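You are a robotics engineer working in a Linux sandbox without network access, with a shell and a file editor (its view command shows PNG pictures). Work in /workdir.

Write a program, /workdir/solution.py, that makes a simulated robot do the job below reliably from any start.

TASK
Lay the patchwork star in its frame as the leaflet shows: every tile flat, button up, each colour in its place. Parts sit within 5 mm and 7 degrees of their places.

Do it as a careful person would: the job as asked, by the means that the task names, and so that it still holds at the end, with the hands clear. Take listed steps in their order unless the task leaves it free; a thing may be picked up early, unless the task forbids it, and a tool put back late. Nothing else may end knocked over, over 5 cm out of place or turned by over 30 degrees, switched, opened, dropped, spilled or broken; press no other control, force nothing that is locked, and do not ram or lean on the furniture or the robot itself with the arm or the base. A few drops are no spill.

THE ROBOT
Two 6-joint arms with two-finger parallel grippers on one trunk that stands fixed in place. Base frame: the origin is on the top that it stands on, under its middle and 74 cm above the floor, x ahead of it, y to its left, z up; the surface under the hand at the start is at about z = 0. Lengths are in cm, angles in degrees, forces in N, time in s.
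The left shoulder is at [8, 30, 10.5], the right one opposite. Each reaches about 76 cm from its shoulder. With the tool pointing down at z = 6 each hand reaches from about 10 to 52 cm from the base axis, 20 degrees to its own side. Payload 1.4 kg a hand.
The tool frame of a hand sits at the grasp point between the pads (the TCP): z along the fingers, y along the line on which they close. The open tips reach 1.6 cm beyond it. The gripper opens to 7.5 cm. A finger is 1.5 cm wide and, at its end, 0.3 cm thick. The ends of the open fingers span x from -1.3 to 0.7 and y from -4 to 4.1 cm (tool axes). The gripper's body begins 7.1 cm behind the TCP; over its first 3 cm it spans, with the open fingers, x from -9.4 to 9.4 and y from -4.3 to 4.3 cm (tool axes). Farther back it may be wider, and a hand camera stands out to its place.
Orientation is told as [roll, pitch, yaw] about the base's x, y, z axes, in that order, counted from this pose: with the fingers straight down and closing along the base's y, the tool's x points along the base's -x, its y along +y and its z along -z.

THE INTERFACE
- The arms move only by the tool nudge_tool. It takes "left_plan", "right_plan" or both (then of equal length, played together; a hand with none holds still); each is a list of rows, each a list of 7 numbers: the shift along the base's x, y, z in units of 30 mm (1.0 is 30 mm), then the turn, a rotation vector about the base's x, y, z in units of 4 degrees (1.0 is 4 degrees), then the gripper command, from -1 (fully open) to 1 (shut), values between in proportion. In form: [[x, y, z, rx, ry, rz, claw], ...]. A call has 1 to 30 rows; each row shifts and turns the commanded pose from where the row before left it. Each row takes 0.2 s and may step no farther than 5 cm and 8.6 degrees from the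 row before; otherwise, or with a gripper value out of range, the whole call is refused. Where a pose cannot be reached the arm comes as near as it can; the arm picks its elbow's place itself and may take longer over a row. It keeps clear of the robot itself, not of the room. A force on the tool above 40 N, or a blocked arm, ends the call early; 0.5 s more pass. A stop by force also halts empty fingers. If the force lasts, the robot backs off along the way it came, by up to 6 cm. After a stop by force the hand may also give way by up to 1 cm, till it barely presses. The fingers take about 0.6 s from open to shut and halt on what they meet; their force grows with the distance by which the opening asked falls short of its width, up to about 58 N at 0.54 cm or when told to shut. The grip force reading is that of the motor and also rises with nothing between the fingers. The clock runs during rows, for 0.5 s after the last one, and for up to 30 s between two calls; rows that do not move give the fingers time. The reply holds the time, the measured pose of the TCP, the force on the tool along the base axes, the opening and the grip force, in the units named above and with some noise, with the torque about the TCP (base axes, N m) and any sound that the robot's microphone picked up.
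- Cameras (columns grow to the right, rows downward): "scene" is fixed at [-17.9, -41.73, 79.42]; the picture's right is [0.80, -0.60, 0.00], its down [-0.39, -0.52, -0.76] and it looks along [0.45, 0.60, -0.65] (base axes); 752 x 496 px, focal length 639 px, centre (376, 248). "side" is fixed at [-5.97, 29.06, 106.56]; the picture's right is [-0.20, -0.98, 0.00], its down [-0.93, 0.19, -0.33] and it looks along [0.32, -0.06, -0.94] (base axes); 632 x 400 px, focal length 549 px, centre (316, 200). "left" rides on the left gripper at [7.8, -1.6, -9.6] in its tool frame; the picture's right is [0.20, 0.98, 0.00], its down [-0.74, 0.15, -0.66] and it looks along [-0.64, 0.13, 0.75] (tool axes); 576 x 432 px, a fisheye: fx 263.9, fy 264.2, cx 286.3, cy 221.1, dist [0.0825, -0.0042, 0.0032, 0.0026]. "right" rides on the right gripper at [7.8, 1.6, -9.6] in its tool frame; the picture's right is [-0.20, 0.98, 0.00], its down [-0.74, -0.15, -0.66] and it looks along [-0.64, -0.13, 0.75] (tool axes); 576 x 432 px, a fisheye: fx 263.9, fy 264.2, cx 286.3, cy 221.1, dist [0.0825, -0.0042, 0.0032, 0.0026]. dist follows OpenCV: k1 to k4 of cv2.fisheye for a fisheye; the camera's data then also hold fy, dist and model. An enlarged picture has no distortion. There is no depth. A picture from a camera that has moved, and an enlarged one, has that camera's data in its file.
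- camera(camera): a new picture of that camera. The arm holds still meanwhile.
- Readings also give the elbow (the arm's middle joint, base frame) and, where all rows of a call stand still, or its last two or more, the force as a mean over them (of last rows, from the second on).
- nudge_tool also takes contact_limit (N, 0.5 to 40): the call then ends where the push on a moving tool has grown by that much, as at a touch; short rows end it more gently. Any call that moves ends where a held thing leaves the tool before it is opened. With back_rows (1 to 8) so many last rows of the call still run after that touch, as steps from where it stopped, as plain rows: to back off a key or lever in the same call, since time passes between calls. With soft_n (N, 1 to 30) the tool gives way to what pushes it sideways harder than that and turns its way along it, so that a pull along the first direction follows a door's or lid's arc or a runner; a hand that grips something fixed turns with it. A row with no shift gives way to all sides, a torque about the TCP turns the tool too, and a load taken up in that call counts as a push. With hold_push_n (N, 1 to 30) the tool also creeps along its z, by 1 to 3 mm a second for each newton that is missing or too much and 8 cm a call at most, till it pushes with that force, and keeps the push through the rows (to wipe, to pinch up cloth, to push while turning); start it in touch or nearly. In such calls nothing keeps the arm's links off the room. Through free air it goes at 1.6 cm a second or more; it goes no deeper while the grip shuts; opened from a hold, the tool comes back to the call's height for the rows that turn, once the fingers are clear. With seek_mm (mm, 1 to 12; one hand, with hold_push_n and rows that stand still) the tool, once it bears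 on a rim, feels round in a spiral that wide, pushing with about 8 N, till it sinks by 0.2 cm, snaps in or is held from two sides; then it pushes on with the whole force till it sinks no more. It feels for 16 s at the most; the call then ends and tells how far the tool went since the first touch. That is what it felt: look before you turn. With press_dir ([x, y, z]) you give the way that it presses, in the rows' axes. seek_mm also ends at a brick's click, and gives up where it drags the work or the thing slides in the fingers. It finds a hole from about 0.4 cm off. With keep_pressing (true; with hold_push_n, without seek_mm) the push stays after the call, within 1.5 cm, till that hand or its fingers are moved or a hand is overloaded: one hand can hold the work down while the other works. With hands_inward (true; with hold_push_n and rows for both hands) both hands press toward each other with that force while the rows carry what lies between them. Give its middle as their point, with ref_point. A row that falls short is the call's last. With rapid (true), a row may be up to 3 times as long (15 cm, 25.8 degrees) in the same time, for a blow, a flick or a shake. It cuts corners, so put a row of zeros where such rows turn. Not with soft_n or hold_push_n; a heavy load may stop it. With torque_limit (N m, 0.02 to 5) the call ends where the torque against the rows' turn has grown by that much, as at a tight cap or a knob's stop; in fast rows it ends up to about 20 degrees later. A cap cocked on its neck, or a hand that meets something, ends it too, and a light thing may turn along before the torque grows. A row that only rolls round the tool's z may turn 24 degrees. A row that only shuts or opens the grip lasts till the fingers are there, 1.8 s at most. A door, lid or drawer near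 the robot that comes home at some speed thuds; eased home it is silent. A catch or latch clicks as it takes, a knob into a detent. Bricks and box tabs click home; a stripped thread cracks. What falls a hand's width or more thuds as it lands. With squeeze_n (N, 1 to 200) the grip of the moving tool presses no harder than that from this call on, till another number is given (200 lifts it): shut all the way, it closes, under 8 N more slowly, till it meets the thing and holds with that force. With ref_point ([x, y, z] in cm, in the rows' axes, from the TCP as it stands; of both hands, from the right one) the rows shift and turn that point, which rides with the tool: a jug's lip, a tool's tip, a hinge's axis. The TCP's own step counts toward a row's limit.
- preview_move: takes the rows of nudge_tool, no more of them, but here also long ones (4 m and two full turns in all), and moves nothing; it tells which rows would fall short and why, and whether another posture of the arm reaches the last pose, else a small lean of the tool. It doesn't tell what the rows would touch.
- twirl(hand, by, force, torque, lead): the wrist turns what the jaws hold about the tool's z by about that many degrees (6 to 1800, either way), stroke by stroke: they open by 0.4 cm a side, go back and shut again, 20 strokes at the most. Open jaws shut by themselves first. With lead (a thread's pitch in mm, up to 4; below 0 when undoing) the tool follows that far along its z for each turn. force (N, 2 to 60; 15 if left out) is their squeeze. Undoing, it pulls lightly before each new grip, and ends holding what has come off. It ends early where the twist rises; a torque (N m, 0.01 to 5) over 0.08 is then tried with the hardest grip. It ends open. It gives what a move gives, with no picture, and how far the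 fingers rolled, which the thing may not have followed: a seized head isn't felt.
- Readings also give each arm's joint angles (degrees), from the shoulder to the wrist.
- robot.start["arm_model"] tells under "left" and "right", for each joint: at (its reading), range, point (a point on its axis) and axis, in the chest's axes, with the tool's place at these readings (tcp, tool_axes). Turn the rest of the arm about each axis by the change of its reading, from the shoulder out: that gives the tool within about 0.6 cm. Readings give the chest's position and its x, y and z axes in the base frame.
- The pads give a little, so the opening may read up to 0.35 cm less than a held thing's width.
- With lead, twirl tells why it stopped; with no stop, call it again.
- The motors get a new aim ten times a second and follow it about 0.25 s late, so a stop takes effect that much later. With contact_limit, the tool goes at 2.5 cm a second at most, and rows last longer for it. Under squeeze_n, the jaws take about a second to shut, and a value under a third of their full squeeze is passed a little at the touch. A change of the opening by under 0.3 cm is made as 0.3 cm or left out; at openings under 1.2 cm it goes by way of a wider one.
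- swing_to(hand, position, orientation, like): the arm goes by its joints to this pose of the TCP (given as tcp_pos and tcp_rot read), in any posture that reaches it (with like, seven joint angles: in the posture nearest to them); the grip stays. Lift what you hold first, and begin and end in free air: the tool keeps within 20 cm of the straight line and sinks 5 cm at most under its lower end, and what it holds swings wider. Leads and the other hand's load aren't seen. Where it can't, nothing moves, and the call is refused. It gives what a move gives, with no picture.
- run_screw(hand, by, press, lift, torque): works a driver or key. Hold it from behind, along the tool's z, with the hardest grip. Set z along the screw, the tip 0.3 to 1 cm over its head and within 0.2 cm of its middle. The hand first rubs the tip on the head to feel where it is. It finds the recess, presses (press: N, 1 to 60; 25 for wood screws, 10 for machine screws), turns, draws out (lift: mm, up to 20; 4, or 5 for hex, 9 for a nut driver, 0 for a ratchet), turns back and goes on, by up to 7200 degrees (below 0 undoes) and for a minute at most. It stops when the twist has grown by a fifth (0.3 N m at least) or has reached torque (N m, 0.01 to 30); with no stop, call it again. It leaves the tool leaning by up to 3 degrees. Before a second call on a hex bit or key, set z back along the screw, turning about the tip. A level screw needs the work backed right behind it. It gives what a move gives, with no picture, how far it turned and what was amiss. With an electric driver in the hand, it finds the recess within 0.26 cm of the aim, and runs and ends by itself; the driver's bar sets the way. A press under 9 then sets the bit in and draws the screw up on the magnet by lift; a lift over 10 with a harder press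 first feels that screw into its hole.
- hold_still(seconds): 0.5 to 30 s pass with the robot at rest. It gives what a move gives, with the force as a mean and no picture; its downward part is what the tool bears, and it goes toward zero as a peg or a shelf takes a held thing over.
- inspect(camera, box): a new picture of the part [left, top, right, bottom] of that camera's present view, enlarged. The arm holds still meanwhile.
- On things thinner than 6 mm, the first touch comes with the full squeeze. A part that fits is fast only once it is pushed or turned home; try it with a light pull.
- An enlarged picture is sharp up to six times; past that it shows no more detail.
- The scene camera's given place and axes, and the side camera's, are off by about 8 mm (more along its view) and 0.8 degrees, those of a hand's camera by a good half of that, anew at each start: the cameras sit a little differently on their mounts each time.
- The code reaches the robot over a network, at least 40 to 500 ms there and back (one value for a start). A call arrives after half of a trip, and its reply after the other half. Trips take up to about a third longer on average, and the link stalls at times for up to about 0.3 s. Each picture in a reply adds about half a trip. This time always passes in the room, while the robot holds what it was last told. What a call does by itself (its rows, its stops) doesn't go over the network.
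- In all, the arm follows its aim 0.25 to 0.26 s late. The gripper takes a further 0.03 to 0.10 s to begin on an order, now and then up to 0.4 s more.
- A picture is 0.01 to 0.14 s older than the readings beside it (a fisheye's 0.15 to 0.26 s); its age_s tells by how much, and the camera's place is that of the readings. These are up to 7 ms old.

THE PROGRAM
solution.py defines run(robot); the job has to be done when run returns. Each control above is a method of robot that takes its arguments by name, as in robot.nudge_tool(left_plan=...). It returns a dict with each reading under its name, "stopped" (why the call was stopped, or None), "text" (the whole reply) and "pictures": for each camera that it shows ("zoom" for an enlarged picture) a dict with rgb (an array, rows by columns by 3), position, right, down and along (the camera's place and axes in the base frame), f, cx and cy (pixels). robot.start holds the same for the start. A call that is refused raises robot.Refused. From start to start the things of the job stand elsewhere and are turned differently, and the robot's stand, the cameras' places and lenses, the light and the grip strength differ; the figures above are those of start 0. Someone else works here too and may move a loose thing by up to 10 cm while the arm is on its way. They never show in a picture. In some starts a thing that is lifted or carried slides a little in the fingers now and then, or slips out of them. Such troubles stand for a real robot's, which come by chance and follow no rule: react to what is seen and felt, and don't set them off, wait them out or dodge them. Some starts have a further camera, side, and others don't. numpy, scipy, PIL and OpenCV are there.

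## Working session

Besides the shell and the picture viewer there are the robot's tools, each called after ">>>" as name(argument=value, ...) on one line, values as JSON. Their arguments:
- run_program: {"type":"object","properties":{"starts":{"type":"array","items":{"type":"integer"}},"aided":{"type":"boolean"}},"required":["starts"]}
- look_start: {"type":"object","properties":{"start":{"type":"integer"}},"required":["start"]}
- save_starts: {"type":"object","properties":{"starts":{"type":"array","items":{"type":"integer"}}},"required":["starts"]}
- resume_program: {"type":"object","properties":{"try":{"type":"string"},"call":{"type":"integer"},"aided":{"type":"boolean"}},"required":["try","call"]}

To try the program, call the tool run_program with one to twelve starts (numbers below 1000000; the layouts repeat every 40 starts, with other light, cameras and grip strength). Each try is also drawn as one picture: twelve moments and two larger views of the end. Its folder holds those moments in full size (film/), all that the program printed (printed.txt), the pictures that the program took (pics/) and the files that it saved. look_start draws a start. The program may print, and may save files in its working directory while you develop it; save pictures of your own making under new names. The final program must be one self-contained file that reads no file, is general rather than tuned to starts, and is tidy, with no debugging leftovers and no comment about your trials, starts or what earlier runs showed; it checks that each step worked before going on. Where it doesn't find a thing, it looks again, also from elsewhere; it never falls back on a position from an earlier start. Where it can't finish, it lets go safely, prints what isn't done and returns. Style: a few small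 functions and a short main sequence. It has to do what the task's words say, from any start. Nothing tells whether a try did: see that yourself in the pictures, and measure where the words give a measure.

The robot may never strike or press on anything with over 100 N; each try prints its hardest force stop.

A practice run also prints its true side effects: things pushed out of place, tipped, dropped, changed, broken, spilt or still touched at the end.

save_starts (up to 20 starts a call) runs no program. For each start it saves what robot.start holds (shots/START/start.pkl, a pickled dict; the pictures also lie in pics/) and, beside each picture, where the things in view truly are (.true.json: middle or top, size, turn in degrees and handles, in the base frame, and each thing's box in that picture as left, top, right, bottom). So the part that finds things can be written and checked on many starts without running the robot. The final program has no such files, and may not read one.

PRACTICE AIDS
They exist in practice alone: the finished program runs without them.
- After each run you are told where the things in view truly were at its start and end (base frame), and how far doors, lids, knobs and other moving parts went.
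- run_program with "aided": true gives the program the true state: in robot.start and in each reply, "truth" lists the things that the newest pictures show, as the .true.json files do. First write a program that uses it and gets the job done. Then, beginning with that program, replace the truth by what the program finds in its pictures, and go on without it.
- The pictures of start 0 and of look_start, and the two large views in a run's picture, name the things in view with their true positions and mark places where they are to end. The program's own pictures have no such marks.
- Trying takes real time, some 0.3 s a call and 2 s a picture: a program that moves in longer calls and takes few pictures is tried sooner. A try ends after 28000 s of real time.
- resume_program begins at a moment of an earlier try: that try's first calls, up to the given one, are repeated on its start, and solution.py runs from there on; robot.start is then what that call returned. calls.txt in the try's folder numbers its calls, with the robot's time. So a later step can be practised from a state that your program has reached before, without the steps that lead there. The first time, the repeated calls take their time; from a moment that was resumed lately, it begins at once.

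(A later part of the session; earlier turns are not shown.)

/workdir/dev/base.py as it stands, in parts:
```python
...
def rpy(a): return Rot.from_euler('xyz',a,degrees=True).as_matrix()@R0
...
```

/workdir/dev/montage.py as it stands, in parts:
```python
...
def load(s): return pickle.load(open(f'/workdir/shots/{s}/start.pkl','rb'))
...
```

```bash
cd /workdir; ls runs/005_start0 | head; cat > dev/show.py <<'E'
import pickle,sys,cv2,numpy as np
def mont(ims,cols,out,sc=1.0,labels=None):
    h=max(i.shape[0] for i in ims); w=max(i.shape[1] for i in ims)
    t=[]
    for k,i in enumerate(ims):
        c=np.zeros((h,w,3),np.uint8); c[:i.shape[0],:i.shape[1]]=i[:,:,::-1]
        if sc!=1: c=cv2.resize(c,None,fx=sc,fy=sc,interpolation=cv2.INTER_AREA if sc<1 else cv2.INTER_CUBIC)
        if labels: cv2.putText(c,str(labels[k]),(4,18),0,0.55,(255,0,255),2)
        t.append(c)
    while len(t)%cols: t.append(np.zeros_like(t[0]))
    cv2.imwrite(out,np.vstack([np.hstack(t[i:i+cols]) for i in range(0,len(t),cols)]))
E
cd dev; python3 -c "
from show import *
L=pickle.load(open('../runs/005_start0/log.pkl','rb'))
P=[l for l in L if l[0]=='pic']
print(len(P))
mont([P[i][3]['rgb'] for i in (0,2,8,14,17,19,23,24,25)],3,'../out/a.png')
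print({k:v for k,v in P[25][3].items() if k!='rgb'})
"
```

```text
calls.txt
film
film.png
log.pkl
pics
printed.txt
solution.py
26
{'position': array([20.93, 21.88, 16.59]), 'right': array([-0.1957,  0.9806, -0.0128]), 'down': array([0.734 , 0.1551, 0.6612]), 'along': array([ 0.6503,  0.12  , -0.7502]), 'f': 704.3, 'cx': 288.8, 'cy': 291.2, 'age_s': 0.234}
```

View /workdir/out/a.png

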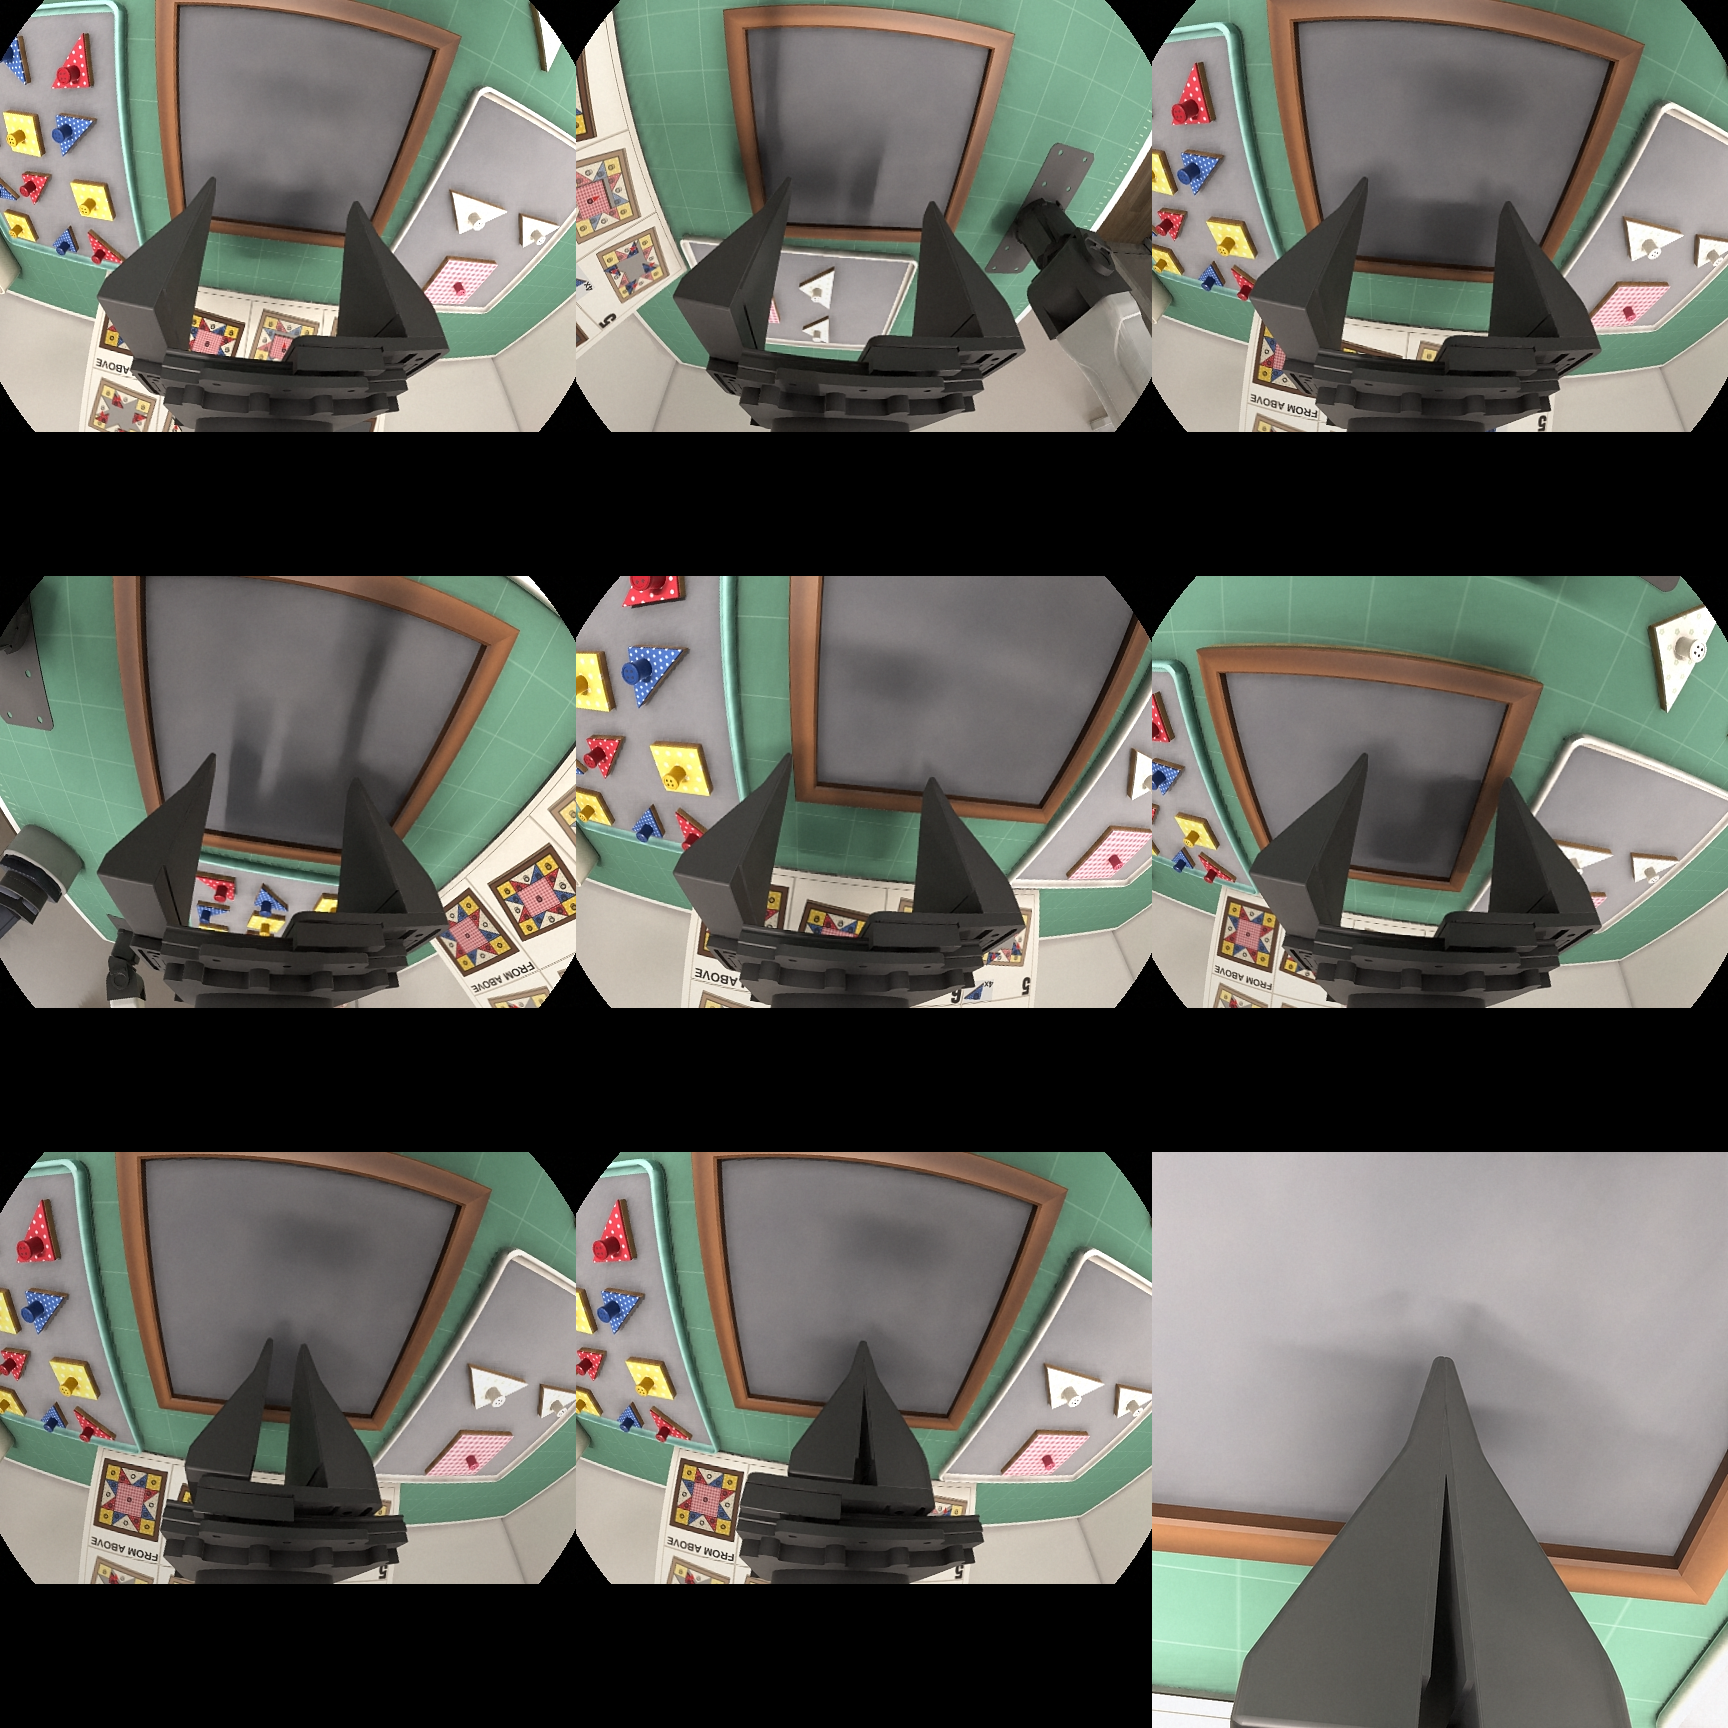

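```bash
cd /workdir/dev; cat > cam.py <<'E'
import numpy as np, cv2
from scipy.spatial.transform import Rotation as Rot
from scipy.ndimage import map_coordinates
from scipy.optimize import least_squares
def T(R=np.eye(3),p=(0,0,0)):
    M=np.eye(4); M[:3,:3]=R; M[:3,3]=p; return M
def app(M,P): return np.asarray(P)@M[:3,:3].T+M[:3,3]
def expm(v): return T(Rot.from_rotvec(v[3:]).as_matrix(),v[:3])
def rz(d): return Rot.from_euler('z',d,degrees=True).as_matrix()
inv=np.linalg.inv
class Cam:
    def __init__(s,p):
        s.rgb=p['rgb']; s.f=np.array([p['f'],p.get('fy',p['f'])]); s.c=np.array([p['cx'],p['cy']]); s.k=p.get('dist') if p.get('model')=='fisheye' else None
        R=np.array([p['right'],p['down'],p['along']]).T
        s.T=T(Rot.from_matrix(R).as_matrix(),p['position'])
    def proj(s,P):
        P=np.asarray(P,float)
        if s.k is None: return P[...,:2]/P[...,2:]*s.f+s.c
        r=np.hypot(P[...,0],P[...,1])+1e-9; t=np.arctan2(r,P[...,2]); k=s.k; t2=t*t
        td=t*(1+t2*(k[0]+t2*(k[1]+t2*(k[2]+t2*k[3]))))
        return P[...,:2]*(td/r)[...,None]*s.f+s.c
    def ray(s,uv):
        x=(np.asarray(uv,float)-s.c)/s.f
        if s.k is None:
            d=np.concatenate([x,np.ones_like(x[...,:1])],-1); return d/np.linalg.norm(d,axis=-1,keepdims=True)
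        td=np.linalg.norm(x,axis=-1)+1e-9; t=td.copy(); k=s.k
        for _ in range(12):
            t2=t*t; t=td/(1+t2*(k[0]+t2*(k[1]+t2*(k[2]+t2*k[3]))))
        return np.concatenate([x*(np.sin(t)/td)[...,None],np.cos(t)[...,None]],-1)
def square(h,z): return np.array([[h,h,z],[-h,h,z],[-h,-h,z],[h,-h,z]],float)
def draw(im,cam,M,poly,col,sc=1):
    for a,b in zip(poly,np.roll(poly,-1,0)):
        P=a+np.linspace(0,1,30)[:,None]*(b-a)
        uv=(cam.proj(app(M,P))+0.5)*sc-0.5
        cv2.polylines(im,[np.round(uv*16).astype(np.int32)],False,col,1,cv2.LINE_AA,4)
E
python3 - <<'E'
from cam import *
from show import *
out=[]
for s,fp in ((0,(28.8,23.3,-177)),(8,(29.9,12.8,-83))):
    L=pickle.load(open(f'../runs/005_start{s}/log.pkl','rb'))
    P=[l for l in L if l[0]=='pic']
    F=T(rz(fp[2]),(fp[0],fp[1],0))
    for i in (0,2,14):
        c=Cam(P[i][3]); im=c.rgb.copy()
        M=inv(c.T)@F
        for q in (square(10.6,2),square(9.1,2),square(9.1,1.2)): draw(im,c,M,q,(0,255,255))
        out.append(im)
        print(P[i][3]['f'],P[i][3]['cx'],P[i][3]['cy'],P[i][3]['dist'])
mont(out,3,'../out/a.png')
E
```

```text
263.9 286.3 221.1 [ 0.0825 -0.0042  0.0032  0.0026]
263.9 286.3 221.1 [ 0.0825 -0.0042  0.0032  0.0026]
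263.9 286.3 221.1 [ 0.0825 -0.0042  0.0032  0.0026]
263.9 286.3 221.1 [ 0.0825 -0.0042  0.0032  0.0026]
263.9 286.3 221.1 [ 0.0825 -0.0042  0.0032  0.0026]
263.9 286.3 221.1 [ 0.0825 -0.0042  0.0032  0.0026]
```

View /workdir/out/a.png

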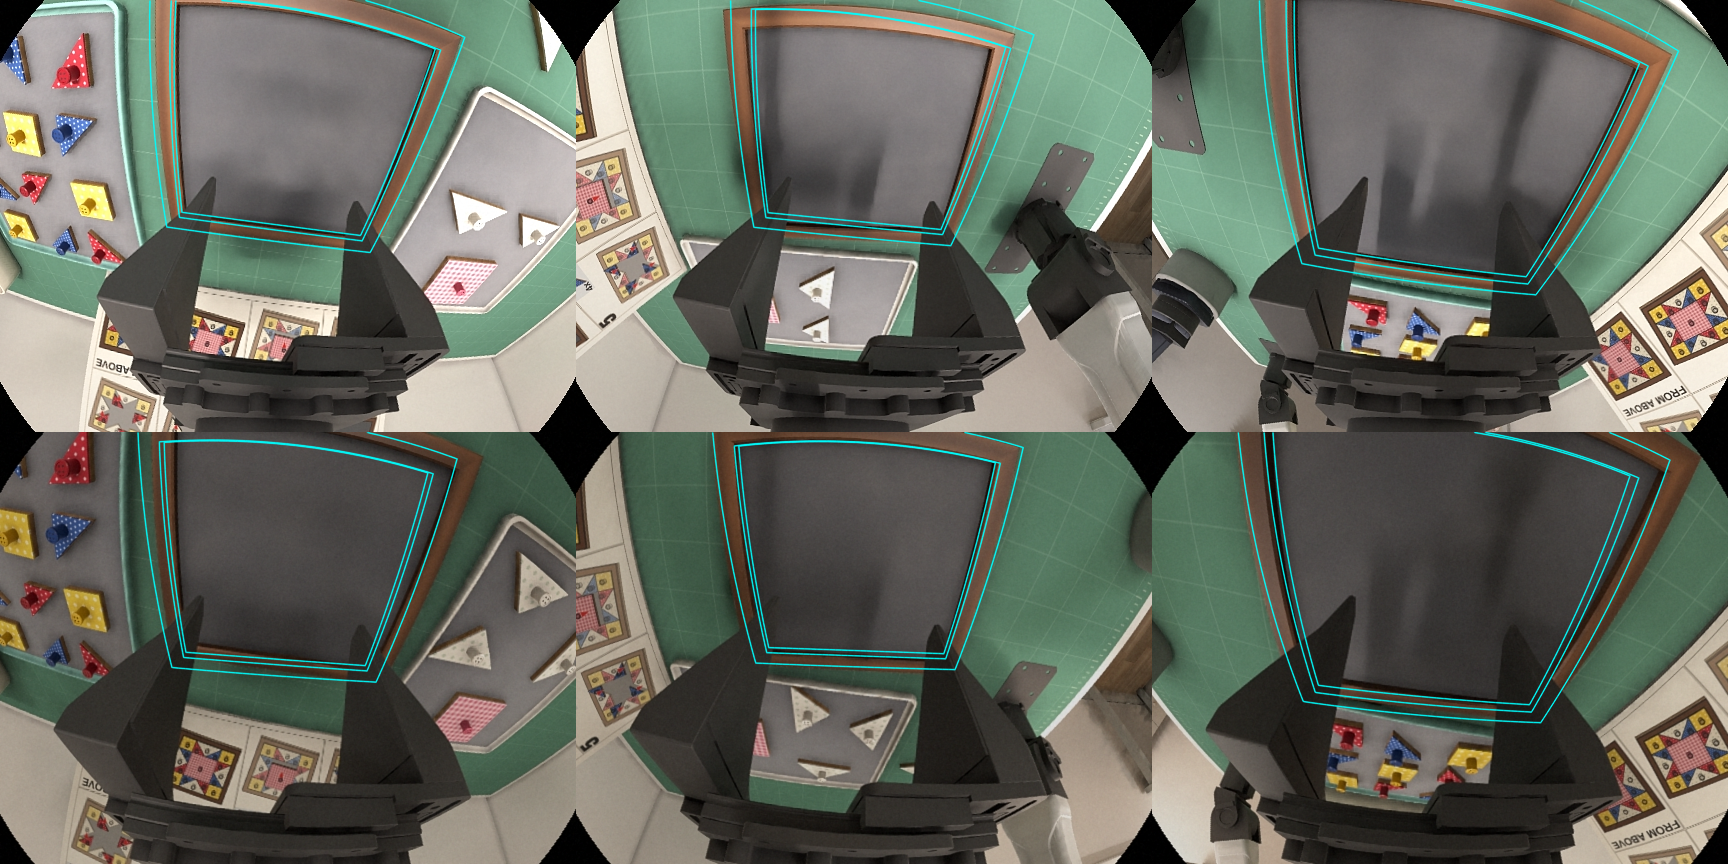

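```bash
cd /workdir/dev; python3 - <<'E'
from cam import *
from show import *
from base import rpy
ims=[];lab=[]
for s in range(40):
    d=pickle.load(open(f'../shots/{s}/start.pkl','rb'))
    for side in ('left','right'):
        p=d['pictures'][side]; c=Cam(p)
        M=inv(T(rpy(d[side+'_tcp_rot']),d[side+'_tcp_pos']))@c.T
        if s<10 or s in (29,): print(s,side,M[:3,3].round(2),M[:3,2].round(3),p['f'],p['cx'],p['cy'],p['dist'][0],p['rgb'].shape)
        if side=='left' and s<20:
            im=c.rgb.copy()
            for P in ([0,3.75,1.6],[0,-3.75,1.6],[0,0,0]):
                uv=c.proj(app(inv(M),np.array(P))); cv2.circle(im,tuple(int(x) for x in uv),4,(255,0,0),-1)
            ims.append(im); lab.append(s)
mont(ims,5,'../out/a.png',0.66,lab)
E
```

```text
0 left [ 7.84 -1.6  -9.63] [-0.642  0.134  0.755] 263.9 286.3 221.1 0.0825 (432, 576, 3)
0 right [ 7.76  1.76 -9.69] [-0.643 -0.133  0.754] 263.9 286.3 221.1 0.0825 (432, 576, 3)
1 left [ 7.8  -1.58 -9.68] [-0.643  0.132  0.754] 263.9 286.3 221.1 0.0825 (432, 576, 3)
1 right [ 7.68  1.51 -9.72] [-0.643 -0.133  0.754] 263.9 286.3 221.1 0.0825 (432, 576, 3)
2 left [ 7.83 -1.64 -9.63] [-0.643  0.133  0.754] 263.9 286.3 221.1 0.0825 (432, 576, 3)
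2 right [ 7.97  1.57 -9.72] [-0.643 -0.133  0.754] 263.9 286.3 221.1 0.0825 (432, 576, 3)
3 left [ 7.8  -1.62 -9.66] [-0.644  0.132  0.754] 263.9 286.3 221.1 0.0825 (432, 576, 3)
3 right [ 7.71  1.48 -9.75] [-0.642 -0.135  0.754] 263.9 286.3 221.1 0.0825 (432, 576, 3)
4 left [ 7.85 -1.65 -9.64] [-0.643  0.132  0.754] 263.9 286.3 221.1 0.0825 (432, 576, 3)
4 right [ 8.    1.76 -9.71] [-0.644 -0.134  0.753] 263.9 286.3 221.1 0.0825 (432, 576, 3)
5 left [ 7.79 -1.64 -9.64] [-0.644  0.133  0.754] 263.9 286.3 221.1 0.0825 (432, 576, 3)
5 right [ 7.92  1.47 -9.72] [-0.644 -0.133  0.753] 263.9 286.3 221.1 0.0825 (432, 576, 3)
6 left [ 7.85 -1.6  -9.63] [-0.644  0.134  0.754] 263.9 286.3 221.1 0.0825 (432, 576, 3)
6 right [ 7.9   1.77 -9.73] [-0.643 -0.133  0.754] 263.9 286.3 221.1 0.0825 (432, 576, 3)
7 left [ 7.82 -1.61 -9.63] [-0.643  0.132  0.755] 263.9 286.3 221.1 0.0825 (432, 576, 3)
7 right [ 7.68  1.7  -9.69] [-0.643 -0.134  0.754] 263.9 286.3 221.1 0.0825 (432, 576, 3)
8 left [ 7.8  -1.59 -9.65] [-0.643  0.132  0.755] 263.9 286.3 221.1 0.0825 (432, 576, 3)
8 right [ 7.66  1.54 -9.7 ] [-0.643 -0.133  0.755] 263.9 286.3 221.1 0.0825 (432, 576, 3)
9 left [ 7.82 -1.59 -9.64] [-0.643  0.132  0.754] 263.9 286.3 221.1 0.0825 (432, 576, 3)
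9 right [ 7.73  1.69 -9.71] [-0.643 -0.134  0.754] 263.9 286.3 221.1 0.0825 (432, 576, 3)
29 left [ 7.84 -1.65 -9.65] [-0.641  0.133  0.756] 263.9 286.3 221.1 0.0825 (432, 576, 3)
29 right [ 7.97  1.66 -9.7 ] [-0.641 -0.133  0.756] 263.9 286.3 221.1 0.0825 (432, 576, 3)
```

View /workdir/out/a.png

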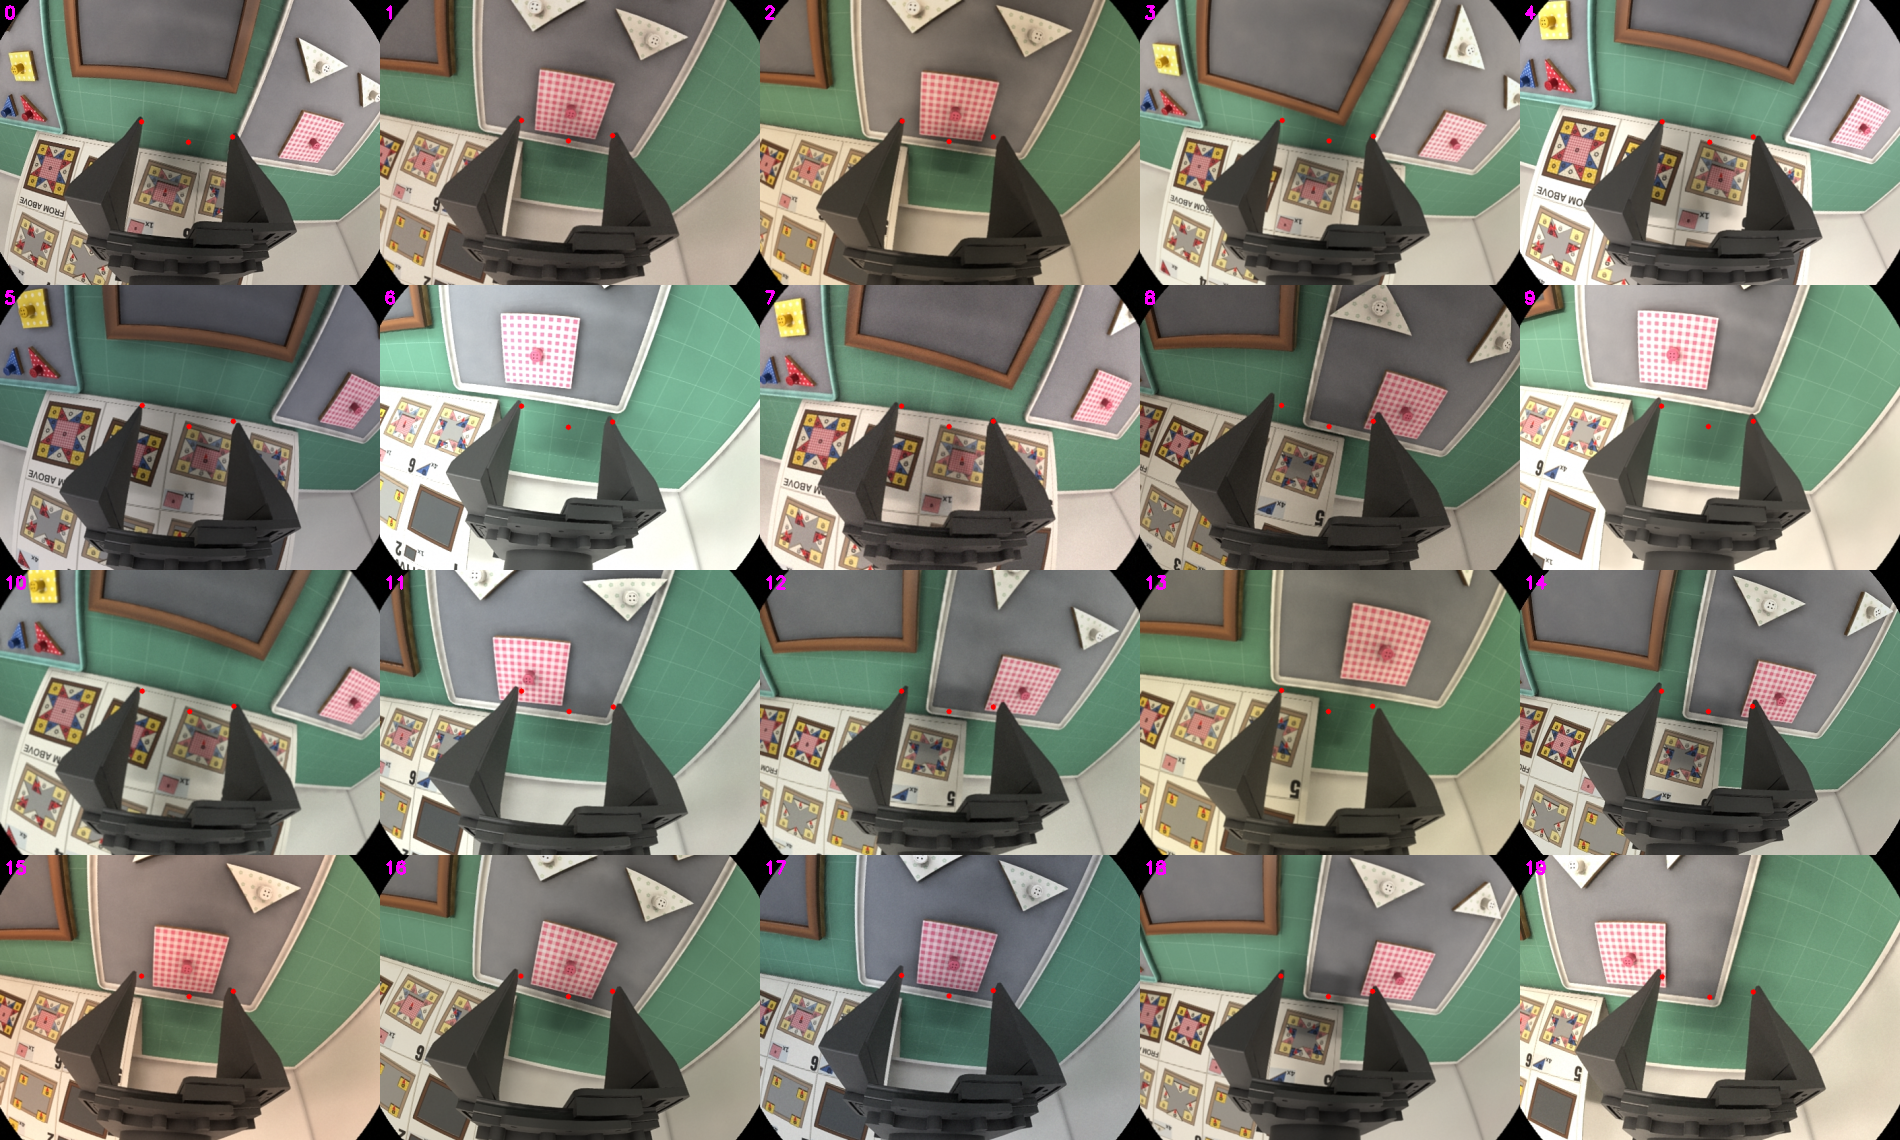

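```bash
cd /workdir/dev; cat > kin.py <<'E'
from cam import *
from base import rpy
import pickle
J=[0,1,3,4,5,6]
class Kin:
    def __init__(s,m,chest=(0,0,10.5)):
        s.q0=np.array(m['at'])[J]; s.pt=np.array(m['point'])[J]+chest; ax=np.array(m['axis'])[J]; s.ax=ax/np.linalg.norm(ax,axis=1)[:,None]
        s.T0=T(Rot.from_matrix(np.array(m['tool_axes']).T).as_matrix(),np.array(m['tcp'])+chest); s.rng=np.array(m['range'])[J]
    def fk(s,q,jac=False):
        M=np.eye(4); A=[];P=[]
        Rs=Rot.from_rotvec(s.ax*np.radians(q-s.q0)[:,None]).as_matrix()
        for R,a,p in zip(Rs,s.ax,s.pt):
            A.append(M[:3,:3]@a); P.append(app(M,p)); M=M@T(R,p-R@p)
        M=M@s.T0
        if not jac: return M
        A=np.array(A);P=np.array(P)
        return M,np.vstack([np.cross(A,M[:3,3]-P).T,A.T])*np.pi/180
    def ik(s,M,q):
        q=np.array(q,float)
        for _ in range(20):
            N,Jm=s.fk(q,True)
            e=np.r_[M[:3,3]-N[:3,3],Rot.from_matrix(M[:3,:3]@N[:3,:3].T).as_rotvec()]
            q+=np.linalg.solve(Jm,e)
            if abs(e).max()<1e-5: break
        return q
E
python3 - <<'E'
from kin import *
np.set_printoptions(suppress=True,linewidth=200,precision=2)
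for s in (0,8):
    d=pickle.load(open(f'../shots/{s}/start.pkl','rb'))
    K=Kin(d['arm_model']['left'])
    L=pickle.load(open(f'../runs/005_start{s}/log.pkl','rb'))
    prev=None; dif=[]
    for l in L:
        if l[0]!='move': continue
        rep=l[5]; qr=np.array(rep['left_joint angles'])[J]
        qm=K.ik(T(rpy(rep['left_tcp_rot']),rep['left_tcp_pos']),qr)
        qc=K.ik(T(l[4],l[3]),qr)
        dif.append(qm-qr)
        if prev is not None and (l[2] in('go','zero','grip') or (l[2]=='pose' and s==0) or (l[2] in ('step01','step11') and s==8)): print(l[2].ljust(7),'cmd-q',qc-qm,' moved',qm-prev)
        prev=qm
    print('ik-read',np.mean(dif,0),np.std(dif,0))
E
```

```text
zero    cmd-q [-0.06 -0.02  0.01  0.01 -0.   -0.06]  moved [0. 0. 0. 0. 0. 0.]
zero    cmd-q [-0.06 -0.02  0.01  0.01 -0.   -0.06]  moved [0. 0. 0. 0. 0. 0.]
go      cmd-q [ 0.77 -1.57  0.7  -1.33  1.19  1.58]  moved [ 12.35 -20.9   33.1   -9.98   0.01  11.24]
zero    cmd-q [ 0.77 -1.48  0.6  -0.81  1.11  0.77]  moved [ 0.01 -0.08  0.1  -0.52  0.08  0.81]
zero    cmd-q [ 0.76 -1.46  0.58 -0.81  1.11  0.77]  moved [ 0.   -0.02  0.02 -0.   -0.    0.  ]
pose    cmd-q [ 0.35 -1.2  -1.11  1.8   0.85 -0.45]  moved [-0.01 -0.14 -4.84  4.35 -0.04 -0.2 ]
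pose    cmd-q [-0.32 -1.18  0.57  0.9   0.75  2.08]  moved [-5.27 -4.03  2.32  0.92  0.1  36.53]
pose    cmd-q [-0.24 -1.17  0.82  0.8   0.77  2.25]  moved [-2.2  -7.09  6.09  0.85 -0.02 42.71]
pose    cmd-q [ 0.71  0.9  -1.19  0.21  0.8  -1.89]  moved [  1.17   5.01  -4.33  -0.16  -0.03 -38.74]
pose    cmd-q [ 0.56  0.93 -1.37  0.24  0.78 -1.84]  moved [  6.1    3.99  -3.82  -0.05   0.02 -39.1 ]
pose    cmd-q [ 0.39 -0.19  0.03  0.17  0.76 -2.11]  moved [  7.06   0.46  -0.72   0.06   0.02 -37.84]
pose    cmd-q [ 0.26 -1.37  0.75  0.23  0.77 -2.03]  moved [  5.34  -3.91   4.24   0.07  -0.01 -39.86]
pose    cmd-q [-0.4   0.55 -0.88  0.17  0.75  1.7 ]  moved [-11.44   3.83  -4.01  -0.06   0.02  74.17]
pose    cmd-q [-0.43  0.95  0.38 -1.17  0.68  0.77]  moved [  0.03   1.62  10.46 -12.38   0.07   0.93]
pose    cmd-q [-0.4  -1.04  0.58 -0.75  0.69  2.11]  moved [-5.97 -2.    3.92 -0.55 -0.01 37.72]
pose    cmd-q [-0.26 -1.12  0.52 -0.36  0.67  1.45]  moved [-2.26 -7.1   6.72  0.13  0.02 43.54]
pose    cmd-q [ 0.59  0.86 -1.1  -0.71  0.67 -1.9 ]  moved [  1.26   5.21  -5.03  -0.16   0.01 -39.53]
pose    cmd-q [ 0.5   1.05 -1.17 -0.51  0.7  -1.8 ]  moved [  6.04   3.79  -4.05  -0.07  -0.03 -39.15]
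pose    cmd-q [ 0.53  0.24 -0.27 -0.46  0.66 -1.97]  moved [  6.86   0.16  -0.2   -0.1    0.03 -37.94]
pose    cmd-q [ 0.27 -1.45  0.85 -0.59  0.74 -1.62]  moved [  5.47  -3.38   4.     0.08  -0.07 -40.14]
pose    cmd-q [-0.65  0.83 -0.97 -0.34  0.61  1.85]  moved [-11.18   3.44  -4.    -0.16   0.12  74.43]
pose    cmd-q [-0.58  1.28 -1.62  1.46  0.45 -1.48]  moved [-12.71  10.51 -12.22   0.1    0.17  -9.31]
pose    cmd-q [ 0.2   1.19 -1.32  1.35  0.74  1.5 ]  moved [18.96  5.05 -6.84  1.69 -0.29 16.75]
pose    cmd-q [ 0.39 -1.04  0.41 -0.62  0.83  1.3 ]  moved [  9.8  -20.85  24.85  -1.53  -0.09  10.19]
pose    cmd-q [-0.5  -0.92  0.57  0.28  0.51 -2.1 ]  moved [-28.15  -8.06   6.68   0.2    0.32 -25.64]
grip    cmd-q [ 0.54  0.49 -0.63  0.59  0.61  0.74]  moved [ 0.04  0.42 -0.2   0.69  0.01  0.74]
grip    cmd-q [ 0.38  0.46 -0.49  0.58  0.59  0.78]  moved [ 0.16  0.04 -0.15  0.02  0.02 -0.04]
grip    cmd-q [ 0.38  0.44 -0.45  0.55  0.59  0.78]  moved [-0.    0.02 -0.04  0.02 -0.   -0.  ]
grip    cmd-q [ 0.36  0.46 -0.45  0.63  0.57  0.66]  moved [ 0.02 -0.02  0.01 -0.08  0.02  0.12]
grip    cmd-q [ 0.33  0.44 -0.4   0.61  0.57  0.73]  moved [ 0.03  0.03 -0.05  0.03 -0.   -0.07]
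ik-read [-0.   -0.    0.03 -0.02 -0.01 -0.01] [0.04 0.05 0.04 0.04 0.04 0.05]
zero    cmd-q [-0.   0.  -0.   0.   0.1 -0. ]  moved [0. 0. 0. 0. 0. 0.]
zero    cmd-q [ 0.01  0.   -0.    0.    0.1   0.01]  moved [-0.01 -0.    0.    0.    0.   -0.01]
go      cmd-q [ 0.38 -1.52  0.75 -0.97  0.98  1.8 ]  moved [30.26 -9.96 20.35 -8.83  0.02 28.35]
zero    cmd-q [ 0.32 -1.46  0.71 -0.86  0.82  0.93]  moved [ 0.07 -0.06  0.04 -0.11  0.16  0.87]
zero    cmd-q [ 0.32 -1.43  0.68 -0.85  0.82  0.94]  moved [-0.01 -0.03  0.04 -0.01  0.   -0.01]
step01  cmd-q [ 0.23 -1.25  0.43 -0.78  0.82  0.85]  moved [ 0.    0.    0.02 -0.02  0.    0.  ]
step01  cmd-q [ 0.18 -1.06  0.21 -0.76  0.82  0.79]  moved [-0.04 -0.01 -0.01  0.02  0.   -0.04]
step01  cmd-q [ 0.09 -0.87 -0.02 -0.71  0.82  0.71]  moved [0. 0. 0. 0. 0. 0.]
step01  cmd-q [ 0.06 -0.69 -0.25 -0.66  0.82  0.58]  moved [-0.06  0.01 -0.01  0.   -0.    0.04]
step01  cmd-q [-0.01 -0.52 -0.46 -0.62  0.82  0.5 ]  moved [-0.01  0.02 -0.02  0.01  0.   -0.01]
step01  cmd-q [-0.09 -0.35 -0.65 -0.6   0.82  0.42]  moved [-0.01  0.02 -0.04  0.03  0.   -0.01]
step01  cmd-q [-0.13 -0.15 -0.91 -0.55  0.82  0.28]  moved [-0.05 -0.01  0.02 -0.   -0.    0.05]
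step01  cmd-q [-0.23  0.06 -1.08 -0.49  0.77  0.18]  moved [ 0.01 -0.02 -0.06 -0.    0.05  0.01]
step11  cmd-q [ 0.17 -1.46  0.89 -0.81  0.81  0.68]  moved [-0.01 -0.01  0.01 -0.    0.   -0.01]
step11  cmd-q [ 0.09 -1.55  1.   -0.83  0.81  0.6 ]  moved [-0.07 -0.03  0.03 -0.01  0.   -0.07]
step11  cmd-q [ 0.01 -1.64  1.02 -0.85  0.86  0.43]  moved [-0.07 -0.02  0.11 -0.01 -0.05  0.03]
step11  cmd-q [-0.03 -1.64  1.11 -0.85  0.81  0.28]  moved [-0.1  -0.11  0.05 -0.03  0.05 -0.  ]
step11  cmd-q [-0.16 -1.59  0.93 -0.85  0.77  0.15]  moved [-0.02 -0.17  0.32 -0.02  0.04 -0.02]
step11  cmd-q [-0.31 -1.67  1.02 -0.87  0.77  0.  ]  moved [-0.01 -0.03  0.04 -0.01  0.   -0.01]
step11  cmd-q [-0.45 -1.68  1.15 -0.9   0.72 -0.14]  moved [-0.01 -0.1   0.01  0.    0.05 -0.01]
step11  cmd-q [-0.54 -1.62  1.   -0.9   0.77 -0.32]  moved [-0.06 -0.17  0.28 -0.02 -0.05  0.04]
grip    cmd-q [ 0.36  0.99 -1.19  0.96  0.49  0.86]  moved [ 0.02  0.22 -0.08  0.22  0.02  0.13]
grip    cmd-q [ 0.31  0.93 -1.05  0.73  0.45  0.71]  moved [ 0.05  0.05 -0.14  0.23  0.04  0.15]
grip    cmd-q [ 0.32  0.88 -0.96  0.75  0.54  0.72]  moved [-0.01  0.05 -0.08 -0.02 -0.09 -0.01]
grip    cmd-q [ 0.24  0.98 -1.06  0.84  0.48  0.54]  moved [ 0.08 -0.09  0.1  -0.09  0.05  0.18]
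grip    cmd-q [ 0.21  0.93 -0.97  0.66  0.45  0.51]  moved [ 0.03  0.05 -0.09  0.18  0.04  0.03]
ik-read [ 0.01 -0.02  0.01 -0.    0.01  0.02] [0.04 0.04 0.05 0.04 0.04 0.04]
```

```bash
cd /workdir/dev; cat > f1.py <<'E'
from kin import *
from show import mont
from scipy.optimize import minimize
from scipy.ndimage import gaussian_filter1d
np.set_printoptions(suppress=True,linewidth=200,precision=2)
def samp(img,uv):
    sh=uv.shape[:-1]; m=uv.reshape(-1,1,2).astype(np.float32)
    return cv2.remap(img,m,None,cv2.INTER_LINEAR,borderValue=np.nan).reshape(*sh,-1)
def ring(h,z,n=30,m=0.3):
    t=np.linspace(-h+m,h-m,n); P=[];N=[]
    for k in range(4):
        R=rz(90*k); P.append(np.c_[np.full(n,h),t,np.full(n,z)]@R.T); N.append(np.tile(R[:,0],(n,1)))
    return np.vstack(P),np.vstack(N)
def coarse(c,M):
    f=c.rgb.astype(np.float32)+8
    br=np.clip((np.log(f[...,0]/f[...,1])-0.12)/0.12,0,1)
    Pm=ring(9.85,2)[0];Po=ring(11.4,1)[0];Pi=ring(8.2,1.5)[0]
    for sg in (8,4,2):
        b=cv2.GaussianBlur(br,(0,0),sg)
        def cost(v):
            N=expm(v*[1,1,1,.05,.05,.05])@M
            g=lambda P:np.nan_to_num(samp(b,c.proj(app(N,P)))).sum()
            return -(g(Pm)-0.5*g(Po)-0.5*g(Pi))+0.3*(v**2).sum()
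        r=minimize(cost,np.zeros(6),method='Powell',options=dict(xtol=0.02,ftol=1e-3))
        M=expm(r.x*[1,1,1,.05,.05,.05])@M
    return M
def measure(c,M,P,N,reach,kind):
    f=c.rgb.astype(np.float32)
    uv=c.proj(app(M,P)); tg=c.proj(app(M,P+0.01*np.cross([0,0,1],N)))-uv
    n=np.c_[tg[:,1],-tg[:,0]]; n/=np.linalg.norm(n,axis=1)[:,None]
    n*=np.sign((n*(c.proj(app(M,P+0.01*N))-uv)).sum(1))[:,None]
    t=np.arange(-reach-2,reach+2.01,0.25); tg/=np.linalg.norm(tg,axis=1)[:,None]
    pr=np.mean([samp(f,uv[:,None]+t[None,:,None]*n[:,None]+k*tg[:,None]) for k in (-2,-1,0,1,2)],0)
    d=gaussian_filter1d(pr,2.5,axis=1,order=1)*4
    sc={'out':(d[...,1]-d[...,0]),'wall':d[...,0],'in':d[...,0]-d[...,2],'foot':-d[...,1]}[kind]
    sc=np.nan_to_num(sc)[:,8:-8]; i=sc.argmax(1)
    ok=(i>0)&(i<sc.shape[1]-1)&(sc.max(1)>3)&(np.isfinite(pr).all((1,2)))&~((uv[:,1]>170)&(abs(uv[:,0]-286)>45)&(abs(uv[:,0]-286)<75+(uv[:,1]-170)*1.2))&(np.hypot(*(uv-c.c).T)<285)
    return uv+t[8:-8][i,None]*n,n,ok
res={}
for s,fp in ((0,(28.8,23.3,-177)),(8,(29.9,12.8,-83))):
    L=pickle.load(open(f'../runs/005_start{s}/log.pkl','rb'))
    PP=[l for l in L if l[0]=='pic'][:20]
    F=T(rz(fp[2]),(fp[0],fp[1],0)); out=[]
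    for l in PP:
        c=Cam(l[3]); M=coarse(c,inv(c.T)@F); a=9.1; zf=1.2
        for reach in (8,5,3,2):
            o=inv(M)[:3,3]; obs=[]
            P,N=ring(10.6,2); vis=((o-P)*N).sum(1)<-0.5
            uv,n,ok=measure(c,M,P,N,reach,'out'); ok&=vis; obs.append((P[ok],N[ok]*0,uv[ok],n[ok],0))
            P,N=ring(a,2); vis=((o-P)*N).sum(1)<-4
            uv,n,ok=measure(c,M,P,N,reach,'wall'); ok&=vis; obs.append((P[ok],N[ok],uv[ok],n[ok],0))
            uv,n,ok=measure(c,M,P,N,reach,'in'); ok&=((o-P)*N).sum(1)>0; obs.append((P[ok],N[ok],uv[ok],n[ok],0))
            P,N=ring(a,zf); uv,n,ok=measure(c,M,P,N,reach,'foot'); ok&=vis; obs.append((P[ok],N[ok],uv[ok],n[ok],1))
            def r(v):
                Mv=expm(v[:6])@M
                return np.concatenate([((c.proj(app(Mv,P+N*v[6]+[0,0,k*v[7]]))-uv)*n).sum(1) for P,N,uv,n,k in obs]+[v*[.3,.3,.3,5,5,5,1 if reach<5 else 50,1 if reach<5 else 50]])
            x=least_squares(r,np.zeros(8),loss='cauchy',f_scale=0.3*reach/2); M=expm(x.x[:6])@M; a+=x.x[6]; zf+=x.x[7]
        Ct=F@inv(M); E=inv(c.T)@Ct
        tcp=T(rpy(l[4]['left_tcp_rot']),l[4]['left_tcp_pos'])
        print(len(x.fun),'med %.2f a %.3f zf %.2f'%(np.median(abs(x.fun)),a,zf),'yaw',l[4]['left_tcp_rot'][2],'dpos',Ct[:3,3]-c.T[:3,3],'drot',np.degrees(Rot.from_matrix(Ct[:3,:3]@c.T[:3,:3].T).as_rotvec()))
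        res.setdefault(s,[]).append((Ct,c.T,tcp,np.array(l[4]['left_joint angles'])[J],np.array(l[4]['left_wrist_force']),np.array(l[4]['left_torque'])))
pickle.dump(res,open('../out/f1.pkl','wb'))
E
python3 f1.py
```

```text
198 med 0.01 a 9.002 zf 1.43 yaw 0.8 dpos [0.09 0.25 0.58] drot [-0.94  0.71 -0.99]
207 med 0.04 a 9.005 zf 1.43 yaw 42.6 dpos [-0.4   0.05  0.83] drot [-1.08  1.43 -2.57]
209 med 0.01 a 9.008 zf 1.42 yaw 87.5 dpos [-0.49 -0.46  0.8 ] drot [-1.31  0.87 -3.02]
205 med 0.03 a 9.004 zf 1.42 yaw 47.6 dpos [ 0.02 -0.21  0.88] drot [-1.03  1.5   0.21]
204 med 0.01 a 9.005 zf 1.43 yaw 2.4 dpos [-0.11  0.13  0.83] drot [-0.86  1.45  0.24]
219 med 0.02 a 9.014 zf 1.41 yaw -42.5 dpos [-0.05  0.27  0.62] drot [-0.47  1.4   0.25]
197 med 0.01 a 9.005 zf 1.42 yaw -87.7 dpos [0.12 0.43 0.36] drot [-0.3   1.31  0.3 ]
201 med 0.01 a 9.006 zf 1.43 yaw -2.1 dpos [-0.21  0.42  0.79] drot [-0.76  1.43 -2.2 ]
174 med 0.01 a 8.995 zf 1.42 yaw -1.2 dpos [-0.3   0.35  0.97] drot [-0.63  2.08 -1.48]
142 med 0.01 a 8.961 zf 1.43 yaw 42.5 dpos [-0.44  0.09  0.87] drot [-1.11  1.58 -2.61]
164 med 0.02 a 8.994 zf 1.42 yaw 88.3 dpos [-0.26 -0.4   0.68] drot [-1.31  1.35 -1.99]
140 med 0.01 a 8.959 zf 1.42 yaw 47.5 dpos [ 0.09 -0.2   0.88] drot [-1.1   1.5   0.42]
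174 med 0.02 a 8.995 zf 1.42 yaw 2.3 dpos [-0.11  0.12  0.86] drot [-0.85  1.57  0.28]
143 med 0.01 a 8.965 zf 1.42 yaw -42.5 dpos [-0.09  0.38  0.65] drot [-0.45  1.54  0.28]
173 med 0.01 a 8.991 zf 1.42 yaw -88.1 dpos [0.43 0.44 0.46] drot [-0.41  1.28 -0.09]
174 med 0.01 a 8.996 zf 1.41 yaw -2.5 dpos [-0.19  0.62  0.83] drot [-0.83  1.51 -2.89]
167 med 0.01 a 8.995 zf 1.42 yaw 0.9 dpos [-0.09 -0.08  0.79] drot [-1.06  1.07 -0.67]
126 med 0.03 a 8.963 zf 1.42 yaw -1.3 dpos [-0.13  0.65  0.7 ] drot [-0.75  1.11 -2.01]
125 med 0.02 a 8.933 zf 1.43 yaw -0.9 dpos [0.17 0.56 0.77] drot [-0.09  2.06 -1.62]
207 med 0.02 a 8.997 zf 1.41 yaw 1.6 dpos [ 0.03 -0.14  0.77] drot [-1.14  1.29  0.04]
184 med 0.02 a 9.001 zf 1.44 yaw 1.1 dpos [ 0.85  0.11 -0.63] drot [-2.94 -1.25  2.55]
185 med 0.03 a 8.992 zf 1.43 yaw 42.4 dpos [ 0.08  0.79 -0.16] drot [-2.49 -1.08  1.19]
170 med 0.04 a 8.997 zf 1.44 yaw 87.6 dpos [-0.63  0.99  0.09] drot [-2.44 -1.01  0.98]
159 med 0.04 a 8.986 zf 1.44 yaw 47.0 dpos [ 0.29  0.64 -0.13] drot [-2.44 -1.12  3.01]
188 med 0.01 a 9.000 zf 1.44 yaw 2.8 dpos [ 0.69  0.03 -0.5 ] drot [-2.66 -0.79  3.47]
215 med 0.19 a 9.005 zf 1.41 yaw -42.3 dpos [ 0.33 -0.61 -0.84] drot [-2.81 -0.56  3.03]
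172 med 0.04 a 8.992 zf 1.44 yaw -87.6 dpos [-0.44 -0.98 -1.03] drot [-2.52 -0.05  3.43]
187 med 0.02 a 9.005 zf 1.43 yaw -2.7 dpos [ 0.56  0.27 -0.51] drot [-2.74 -0.74  1.14]
164 med 0.01 a 8.992 zf 1.42 yaw -1.3 dpos [ 0.38  0.25 -0.39] drot [-2.32 -0.13  1.98]
141 med 0.01 a 8.945 zf 1.42 yaw 42.3 dpos [-0.04  0.94 -0.17] drot [-2.46 -0.97  1.01]
153 med 0.04 a 8.982 zf 1.42 yaw 87.5 dpos [-0.6   1.15  0.09] drot [-2.41 -1.15  1.61]
139 med 0.02 a 8.952 zf 1.42 yaw 47.0 dpos [ 0.24  0.73 -0.12] drot [-2.52 -1.17  2.92]
160 med 0.01 a 8.989 zf 1.42 yaw 2.5 dpos [ 0.72  0.22 -0.48] drot [-2.83 -0.88  2.84]
186 med 0.14 a 9.000 zf 1.42 yaw -42.4 dpos [ 0.34 -0.57 -0.8 ] drot [-2.73 -0.35  3.21]
154 med 0.06 a 8.978 zf 1.42 yaw -87.5 dpos [-0.35 -0.87 -1.01] drot [-2.47  0.14  3.44]
161 med 0.01 a 8.988 zf 1.42 yaw -2.8 dpos [ 0.57  0.3  -0.51] drot [-2.76 -0.71  1.25]
155 med 0.03 a 8.995 zf 1.42 yaw 1.0 dpos [ 0.63  0.16 -0.51] drot [-2.66 -1.52  2.51]
116 med 0.02 a 8.950 zf 1.42 yaw -1.5 dpos [ 0.82  0.44 -0.57] drot [-3.09 -1.14  1.69]
125 med 0.03 a 8.923 zf 1.42 yaw -1.3 dpos [ 0.81  0.21 -0.51] drot [-2.05  0.31  2.08]
149 med 0.03 a 8.918 zf 1.43 yaw 1.4 dpos [ 0.63  0.14 -0.6 ] drot [-3.14 -1.07  2.76]
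```

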